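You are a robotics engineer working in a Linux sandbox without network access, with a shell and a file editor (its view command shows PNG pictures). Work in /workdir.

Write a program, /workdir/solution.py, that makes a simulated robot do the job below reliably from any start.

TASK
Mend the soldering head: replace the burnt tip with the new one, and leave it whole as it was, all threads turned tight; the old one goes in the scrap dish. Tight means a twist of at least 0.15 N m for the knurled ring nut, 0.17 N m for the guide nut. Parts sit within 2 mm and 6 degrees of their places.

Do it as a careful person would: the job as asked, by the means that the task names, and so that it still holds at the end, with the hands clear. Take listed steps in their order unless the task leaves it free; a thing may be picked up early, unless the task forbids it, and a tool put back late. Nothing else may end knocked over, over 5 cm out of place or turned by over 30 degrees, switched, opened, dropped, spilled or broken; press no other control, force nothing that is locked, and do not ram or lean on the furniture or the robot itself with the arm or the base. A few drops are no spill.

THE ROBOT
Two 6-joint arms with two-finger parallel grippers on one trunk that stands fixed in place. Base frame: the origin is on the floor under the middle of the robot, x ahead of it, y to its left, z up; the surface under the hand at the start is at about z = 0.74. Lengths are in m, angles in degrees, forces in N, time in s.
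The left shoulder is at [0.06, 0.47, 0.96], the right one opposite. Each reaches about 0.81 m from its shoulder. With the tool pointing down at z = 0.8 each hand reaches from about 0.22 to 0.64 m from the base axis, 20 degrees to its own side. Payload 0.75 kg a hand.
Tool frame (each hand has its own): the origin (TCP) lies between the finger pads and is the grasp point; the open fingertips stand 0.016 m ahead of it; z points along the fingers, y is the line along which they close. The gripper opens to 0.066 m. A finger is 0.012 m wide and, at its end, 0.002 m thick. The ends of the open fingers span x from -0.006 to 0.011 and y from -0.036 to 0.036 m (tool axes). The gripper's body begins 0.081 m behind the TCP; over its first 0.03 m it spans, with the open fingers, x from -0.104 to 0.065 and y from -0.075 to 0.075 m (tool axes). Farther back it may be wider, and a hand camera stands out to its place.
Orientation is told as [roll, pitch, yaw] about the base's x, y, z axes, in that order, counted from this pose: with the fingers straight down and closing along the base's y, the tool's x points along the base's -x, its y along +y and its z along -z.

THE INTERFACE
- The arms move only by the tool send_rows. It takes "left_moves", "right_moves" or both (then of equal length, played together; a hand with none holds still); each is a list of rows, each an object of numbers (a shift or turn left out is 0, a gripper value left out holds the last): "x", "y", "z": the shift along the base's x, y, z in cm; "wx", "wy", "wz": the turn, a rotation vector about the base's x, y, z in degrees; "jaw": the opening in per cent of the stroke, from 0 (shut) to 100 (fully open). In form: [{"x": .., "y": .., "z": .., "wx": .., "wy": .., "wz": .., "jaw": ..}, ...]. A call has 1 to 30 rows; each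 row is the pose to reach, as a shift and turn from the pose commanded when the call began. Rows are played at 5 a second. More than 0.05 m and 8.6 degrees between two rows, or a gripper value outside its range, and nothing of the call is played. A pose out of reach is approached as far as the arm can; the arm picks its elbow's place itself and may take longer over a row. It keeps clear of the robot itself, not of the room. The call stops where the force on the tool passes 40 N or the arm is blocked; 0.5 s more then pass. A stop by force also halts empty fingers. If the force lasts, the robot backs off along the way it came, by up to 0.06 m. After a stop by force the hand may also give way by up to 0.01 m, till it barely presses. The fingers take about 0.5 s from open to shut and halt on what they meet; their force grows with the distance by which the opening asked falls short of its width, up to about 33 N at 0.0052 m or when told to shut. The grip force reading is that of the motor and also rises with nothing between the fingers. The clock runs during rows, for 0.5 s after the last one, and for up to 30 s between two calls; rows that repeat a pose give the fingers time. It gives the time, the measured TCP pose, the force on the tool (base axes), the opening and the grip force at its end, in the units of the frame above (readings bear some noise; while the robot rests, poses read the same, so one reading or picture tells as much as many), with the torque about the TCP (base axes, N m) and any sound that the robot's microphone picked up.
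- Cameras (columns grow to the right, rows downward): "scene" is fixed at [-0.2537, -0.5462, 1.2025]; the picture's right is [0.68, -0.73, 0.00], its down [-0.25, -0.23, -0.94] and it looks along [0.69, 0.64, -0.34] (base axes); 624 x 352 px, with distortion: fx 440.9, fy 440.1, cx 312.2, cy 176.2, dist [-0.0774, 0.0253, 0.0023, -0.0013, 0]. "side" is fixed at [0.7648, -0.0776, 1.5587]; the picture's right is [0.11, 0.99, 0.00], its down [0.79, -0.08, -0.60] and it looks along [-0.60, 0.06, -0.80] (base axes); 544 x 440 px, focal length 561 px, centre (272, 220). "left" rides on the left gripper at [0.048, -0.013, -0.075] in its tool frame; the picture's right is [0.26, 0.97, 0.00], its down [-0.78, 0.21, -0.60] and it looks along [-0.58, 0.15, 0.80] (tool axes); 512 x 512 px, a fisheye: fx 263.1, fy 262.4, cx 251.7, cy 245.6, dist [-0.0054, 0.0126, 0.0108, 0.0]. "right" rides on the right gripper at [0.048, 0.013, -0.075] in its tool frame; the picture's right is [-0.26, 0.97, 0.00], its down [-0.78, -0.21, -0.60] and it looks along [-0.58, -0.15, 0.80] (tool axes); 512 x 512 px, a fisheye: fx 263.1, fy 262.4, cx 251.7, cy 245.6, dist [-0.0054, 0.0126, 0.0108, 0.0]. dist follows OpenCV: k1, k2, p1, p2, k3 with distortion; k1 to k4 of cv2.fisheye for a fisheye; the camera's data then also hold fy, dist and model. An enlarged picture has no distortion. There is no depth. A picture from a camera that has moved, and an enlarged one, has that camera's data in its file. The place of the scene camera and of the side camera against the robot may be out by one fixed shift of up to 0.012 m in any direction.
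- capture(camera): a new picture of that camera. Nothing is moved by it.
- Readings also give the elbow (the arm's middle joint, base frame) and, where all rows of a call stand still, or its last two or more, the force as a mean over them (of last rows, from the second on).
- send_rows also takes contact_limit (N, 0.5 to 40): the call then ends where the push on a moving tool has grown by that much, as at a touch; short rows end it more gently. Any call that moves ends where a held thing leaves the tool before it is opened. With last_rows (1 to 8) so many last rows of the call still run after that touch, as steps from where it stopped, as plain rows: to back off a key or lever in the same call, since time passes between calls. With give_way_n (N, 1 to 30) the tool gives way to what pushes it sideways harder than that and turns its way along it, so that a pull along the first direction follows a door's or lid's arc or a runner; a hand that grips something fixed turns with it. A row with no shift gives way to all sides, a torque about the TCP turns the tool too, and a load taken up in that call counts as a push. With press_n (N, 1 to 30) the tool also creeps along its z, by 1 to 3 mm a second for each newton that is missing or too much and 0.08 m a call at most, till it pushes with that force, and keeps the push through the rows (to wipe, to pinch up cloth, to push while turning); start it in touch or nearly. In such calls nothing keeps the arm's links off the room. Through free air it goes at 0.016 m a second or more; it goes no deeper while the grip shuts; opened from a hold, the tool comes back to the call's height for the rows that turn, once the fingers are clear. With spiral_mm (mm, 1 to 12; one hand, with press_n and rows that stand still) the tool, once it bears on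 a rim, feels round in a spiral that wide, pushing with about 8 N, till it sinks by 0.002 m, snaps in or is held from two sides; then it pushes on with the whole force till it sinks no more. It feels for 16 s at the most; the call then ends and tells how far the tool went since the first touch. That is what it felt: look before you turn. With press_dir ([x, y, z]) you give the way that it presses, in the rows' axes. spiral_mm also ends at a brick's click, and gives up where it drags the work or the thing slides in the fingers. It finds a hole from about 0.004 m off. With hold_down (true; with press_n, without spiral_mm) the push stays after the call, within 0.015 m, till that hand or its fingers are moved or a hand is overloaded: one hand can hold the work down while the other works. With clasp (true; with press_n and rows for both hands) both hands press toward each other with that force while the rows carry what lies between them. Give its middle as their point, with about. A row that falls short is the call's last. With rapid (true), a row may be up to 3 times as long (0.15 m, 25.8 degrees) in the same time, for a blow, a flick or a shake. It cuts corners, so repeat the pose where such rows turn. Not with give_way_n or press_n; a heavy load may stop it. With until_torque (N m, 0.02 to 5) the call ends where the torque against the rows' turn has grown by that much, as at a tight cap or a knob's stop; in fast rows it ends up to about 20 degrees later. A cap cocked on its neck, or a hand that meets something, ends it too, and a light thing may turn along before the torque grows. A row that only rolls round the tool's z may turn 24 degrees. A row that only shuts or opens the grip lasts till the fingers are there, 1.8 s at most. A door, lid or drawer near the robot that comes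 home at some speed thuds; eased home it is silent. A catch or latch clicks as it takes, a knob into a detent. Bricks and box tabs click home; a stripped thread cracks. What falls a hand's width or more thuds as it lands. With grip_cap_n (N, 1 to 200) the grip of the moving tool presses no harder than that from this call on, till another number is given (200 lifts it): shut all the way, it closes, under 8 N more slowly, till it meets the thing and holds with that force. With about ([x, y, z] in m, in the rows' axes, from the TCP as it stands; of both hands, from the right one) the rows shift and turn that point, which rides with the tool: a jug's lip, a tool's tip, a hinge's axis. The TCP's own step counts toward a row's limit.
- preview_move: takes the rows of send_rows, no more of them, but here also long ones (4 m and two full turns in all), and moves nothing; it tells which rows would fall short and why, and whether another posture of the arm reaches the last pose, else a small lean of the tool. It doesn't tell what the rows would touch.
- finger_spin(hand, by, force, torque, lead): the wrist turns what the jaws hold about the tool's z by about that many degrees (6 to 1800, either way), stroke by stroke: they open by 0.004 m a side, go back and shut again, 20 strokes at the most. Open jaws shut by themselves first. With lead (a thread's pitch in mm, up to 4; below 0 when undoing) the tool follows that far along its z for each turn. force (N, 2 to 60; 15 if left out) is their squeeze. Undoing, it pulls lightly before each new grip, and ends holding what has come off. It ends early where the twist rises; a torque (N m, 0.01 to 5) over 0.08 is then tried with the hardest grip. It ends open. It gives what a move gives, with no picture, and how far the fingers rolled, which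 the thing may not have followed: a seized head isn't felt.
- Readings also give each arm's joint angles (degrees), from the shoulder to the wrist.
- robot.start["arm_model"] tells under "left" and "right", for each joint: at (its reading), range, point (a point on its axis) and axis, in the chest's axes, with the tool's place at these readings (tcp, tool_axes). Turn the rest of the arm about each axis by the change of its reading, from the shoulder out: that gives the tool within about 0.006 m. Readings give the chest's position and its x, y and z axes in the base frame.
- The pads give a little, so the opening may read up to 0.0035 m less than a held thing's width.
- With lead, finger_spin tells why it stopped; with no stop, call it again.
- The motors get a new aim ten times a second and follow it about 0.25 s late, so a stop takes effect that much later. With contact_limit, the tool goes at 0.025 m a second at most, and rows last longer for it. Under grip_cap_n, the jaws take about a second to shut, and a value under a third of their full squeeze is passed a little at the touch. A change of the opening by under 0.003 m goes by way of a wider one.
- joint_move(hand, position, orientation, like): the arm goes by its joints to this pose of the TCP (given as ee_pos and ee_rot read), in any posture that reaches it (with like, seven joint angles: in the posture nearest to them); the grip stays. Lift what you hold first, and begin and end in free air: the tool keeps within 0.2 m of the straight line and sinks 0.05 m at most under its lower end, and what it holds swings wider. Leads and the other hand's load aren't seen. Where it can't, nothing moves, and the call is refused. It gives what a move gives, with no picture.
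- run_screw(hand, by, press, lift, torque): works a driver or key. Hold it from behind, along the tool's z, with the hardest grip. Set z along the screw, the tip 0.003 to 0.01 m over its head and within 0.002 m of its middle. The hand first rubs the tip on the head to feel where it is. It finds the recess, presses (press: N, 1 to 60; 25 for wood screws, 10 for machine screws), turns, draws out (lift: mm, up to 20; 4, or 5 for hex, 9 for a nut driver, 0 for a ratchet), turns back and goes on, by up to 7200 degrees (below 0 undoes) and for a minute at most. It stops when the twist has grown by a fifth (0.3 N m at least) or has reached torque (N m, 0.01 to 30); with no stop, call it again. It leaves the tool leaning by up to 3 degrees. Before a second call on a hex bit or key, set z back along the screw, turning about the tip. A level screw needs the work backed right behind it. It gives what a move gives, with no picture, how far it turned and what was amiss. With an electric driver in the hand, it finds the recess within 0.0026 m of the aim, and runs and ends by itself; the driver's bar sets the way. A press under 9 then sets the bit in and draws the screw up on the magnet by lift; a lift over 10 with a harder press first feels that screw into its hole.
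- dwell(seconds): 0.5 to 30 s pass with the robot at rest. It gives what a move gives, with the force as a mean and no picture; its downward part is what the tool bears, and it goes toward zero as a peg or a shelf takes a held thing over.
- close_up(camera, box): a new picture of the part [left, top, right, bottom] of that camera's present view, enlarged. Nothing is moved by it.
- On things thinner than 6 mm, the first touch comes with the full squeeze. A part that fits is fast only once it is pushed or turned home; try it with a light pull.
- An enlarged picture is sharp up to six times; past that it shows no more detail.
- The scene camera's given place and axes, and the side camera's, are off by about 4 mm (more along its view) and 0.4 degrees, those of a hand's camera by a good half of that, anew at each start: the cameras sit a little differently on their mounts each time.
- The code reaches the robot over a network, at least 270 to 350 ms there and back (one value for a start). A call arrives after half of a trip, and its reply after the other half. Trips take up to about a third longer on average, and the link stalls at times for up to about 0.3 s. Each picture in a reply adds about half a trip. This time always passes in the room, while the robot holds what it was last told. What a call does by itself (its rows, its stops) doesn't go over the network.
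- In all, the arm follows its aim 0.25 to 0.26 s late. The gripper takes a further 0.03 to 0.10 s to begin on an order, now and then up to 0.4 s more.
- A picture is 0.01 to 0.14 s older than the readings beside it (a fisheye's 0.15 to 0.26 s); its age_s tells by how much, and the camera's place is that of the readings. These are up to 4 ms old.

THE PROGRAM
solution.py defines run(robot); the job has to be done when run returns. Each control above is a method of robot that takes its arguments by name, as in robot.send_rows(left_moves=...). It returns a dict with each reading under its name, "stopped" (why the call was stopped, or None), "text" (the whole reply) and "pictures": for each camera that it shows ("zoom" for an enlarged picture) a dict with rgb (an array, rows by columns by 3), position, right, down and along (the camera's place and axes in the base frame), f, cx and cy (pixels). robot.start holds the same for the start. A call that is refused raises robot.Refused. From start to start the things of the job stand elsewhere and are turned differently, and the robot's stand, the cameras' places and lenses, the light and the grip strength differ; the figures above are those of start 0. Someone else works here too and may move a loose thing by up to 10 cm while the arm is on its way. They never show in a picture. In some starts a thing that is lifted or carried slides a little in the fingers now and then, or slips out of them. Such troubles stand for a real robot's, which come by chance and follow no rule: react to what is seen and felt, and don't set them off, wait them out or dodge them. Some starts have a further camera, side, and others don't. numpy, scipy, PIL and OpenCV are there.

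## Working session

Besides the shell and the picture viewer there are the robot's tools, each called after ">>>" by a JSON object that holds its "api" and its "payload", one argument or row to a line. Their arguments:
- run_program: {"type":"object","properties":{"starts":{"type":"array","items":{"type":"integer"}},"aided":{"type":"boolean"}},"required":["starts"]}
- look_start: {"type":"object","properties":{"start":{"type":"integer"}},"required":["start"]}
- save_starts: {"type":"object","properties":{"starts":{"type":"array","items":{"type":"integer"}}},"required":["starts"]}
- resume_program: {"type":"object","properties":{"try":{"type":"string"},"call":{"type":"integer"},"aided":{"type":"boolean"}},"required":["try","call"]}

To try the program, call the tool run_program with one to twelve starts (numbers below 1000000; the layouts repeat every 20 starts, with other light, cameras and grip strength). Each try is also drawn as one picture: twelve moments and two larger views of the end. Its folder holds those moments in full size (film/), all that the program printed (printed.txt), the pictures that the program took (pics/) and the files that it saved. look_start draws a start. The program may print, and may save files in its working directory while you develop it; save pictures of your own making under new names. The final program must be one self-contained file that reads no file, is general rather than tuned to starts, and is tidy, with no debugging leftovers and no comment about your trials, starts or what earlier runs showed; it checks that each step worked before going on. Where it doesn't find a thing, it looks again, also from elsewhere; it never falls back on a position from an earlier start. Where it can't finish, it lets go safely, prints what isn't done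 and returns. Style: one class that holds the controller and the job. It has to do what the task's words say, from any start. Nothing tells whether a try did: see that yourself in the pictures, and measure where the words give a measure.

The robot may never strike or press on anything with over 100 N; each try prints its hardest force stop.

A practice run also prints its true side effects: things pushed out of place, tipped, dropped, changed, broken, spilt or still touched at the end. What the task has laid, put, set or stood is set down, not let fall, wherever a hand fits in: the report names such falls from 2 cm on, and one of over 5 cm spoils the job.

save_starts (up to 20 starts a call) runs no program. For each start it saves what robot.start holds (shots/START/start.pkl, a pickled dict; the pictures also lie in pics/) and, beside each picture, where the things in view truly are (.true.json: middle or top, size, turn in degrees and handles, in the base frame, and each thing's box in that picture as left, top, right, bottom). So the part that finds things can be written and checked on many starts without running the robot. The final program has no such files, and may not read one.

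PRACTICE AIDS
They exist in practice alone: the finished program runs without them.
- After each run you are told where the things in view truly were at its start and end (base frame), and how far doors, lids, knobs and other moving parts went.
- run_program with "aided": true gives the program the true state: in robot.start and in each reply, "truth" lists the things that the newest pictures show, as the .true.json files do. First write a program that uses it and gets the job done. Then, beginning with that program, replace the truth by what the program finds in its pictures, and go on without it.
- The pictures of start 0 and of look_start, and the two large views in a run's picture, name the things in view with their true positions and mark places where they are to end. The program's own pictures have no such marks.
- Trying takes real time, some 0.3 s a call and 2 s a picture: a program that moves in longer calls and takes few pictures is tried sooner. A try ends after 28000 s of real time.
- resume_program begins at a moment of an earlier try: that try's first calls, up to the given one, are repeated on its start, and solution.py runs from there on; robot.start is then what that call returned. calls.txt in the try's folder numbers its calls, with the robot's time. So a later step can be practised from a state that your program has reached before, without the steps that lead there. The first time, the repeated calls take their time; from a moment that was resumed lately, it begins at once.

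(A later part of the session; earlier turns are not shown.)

View /workdir/runs/049_start3015/film.png

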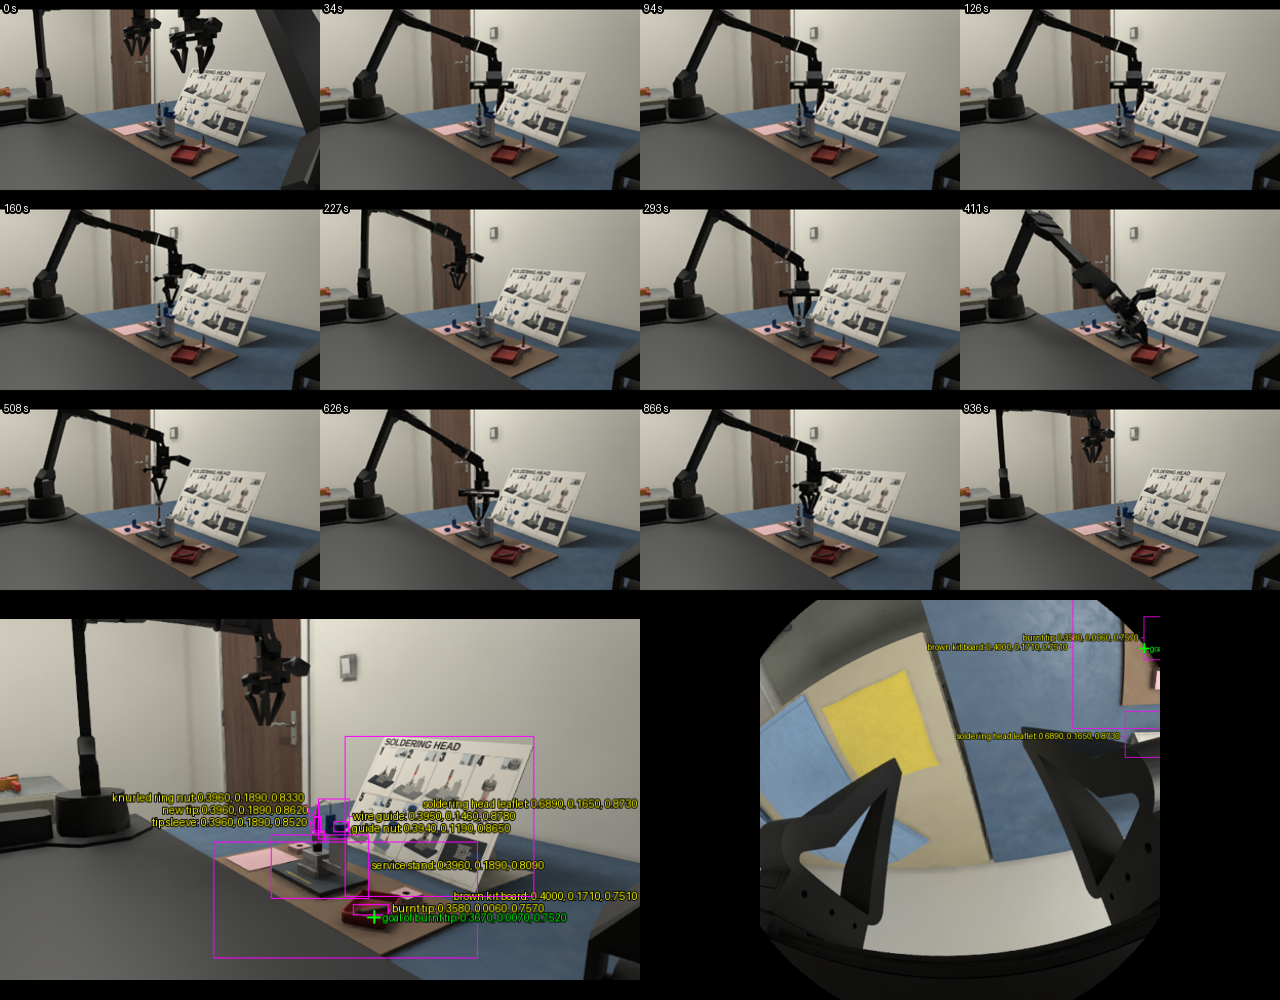

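View /workdir/v/end049.png

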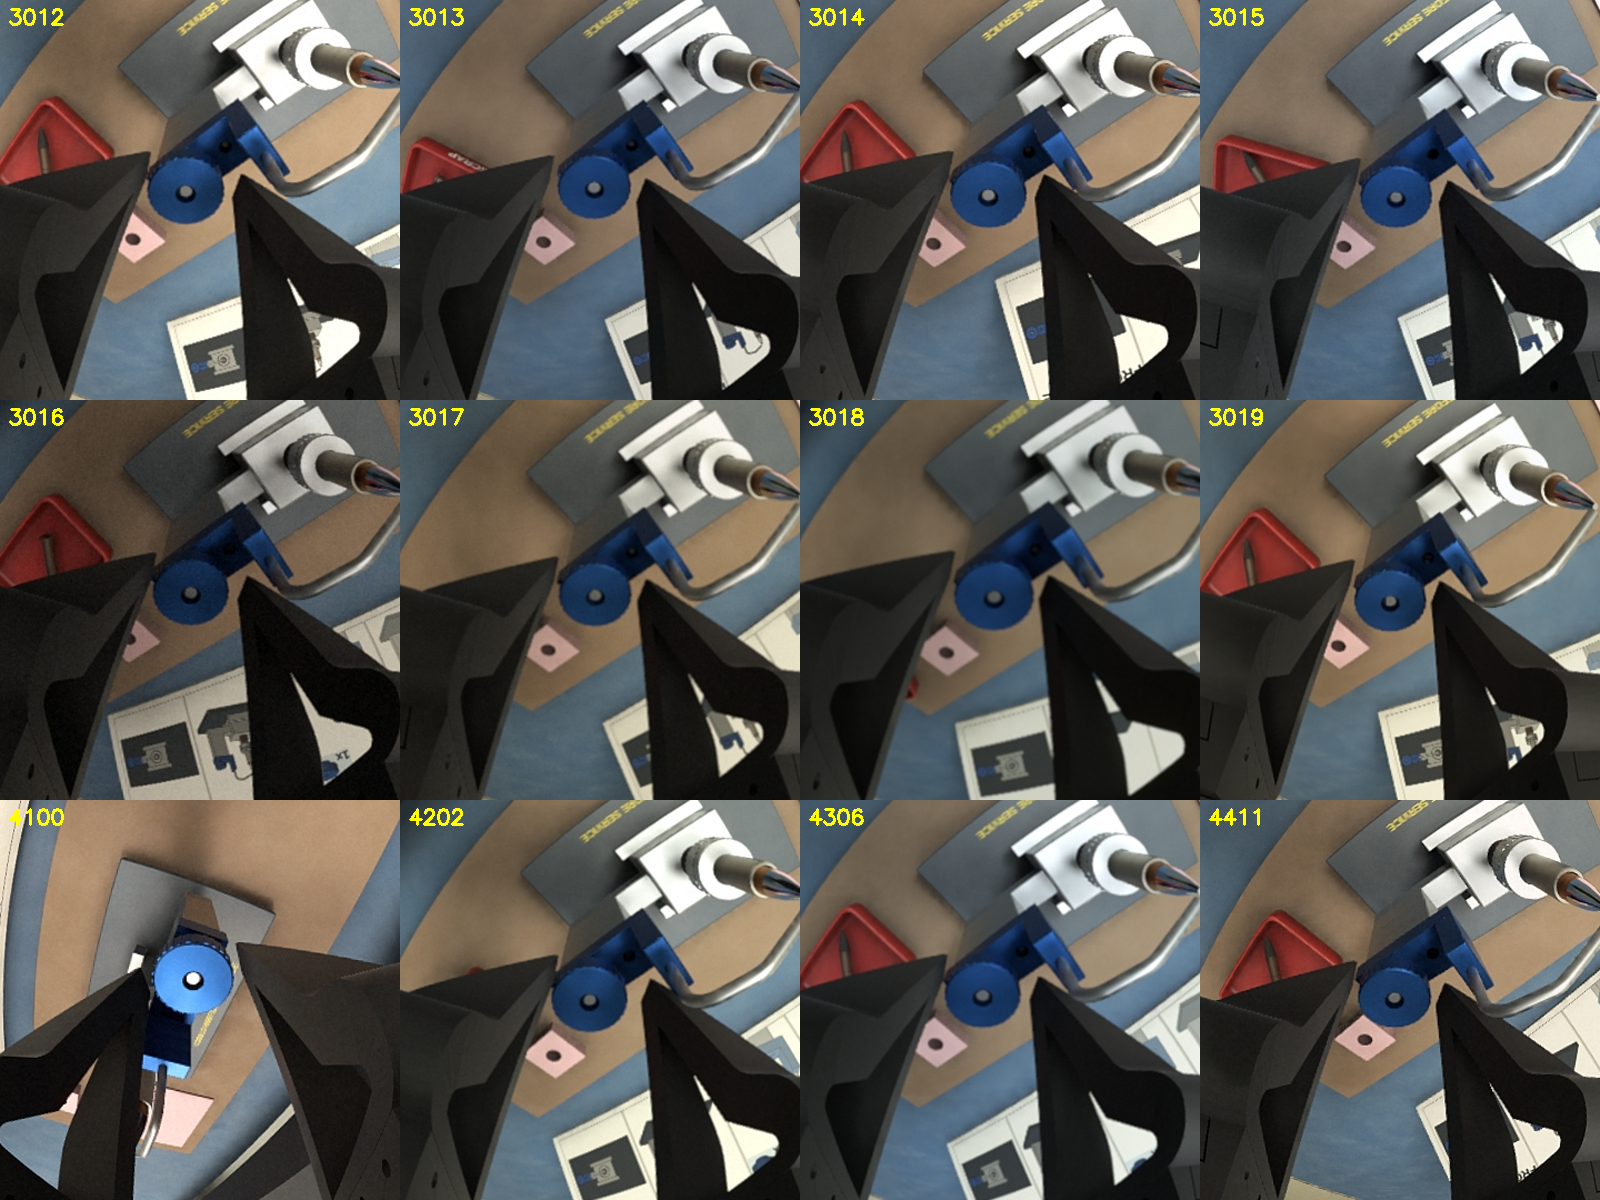

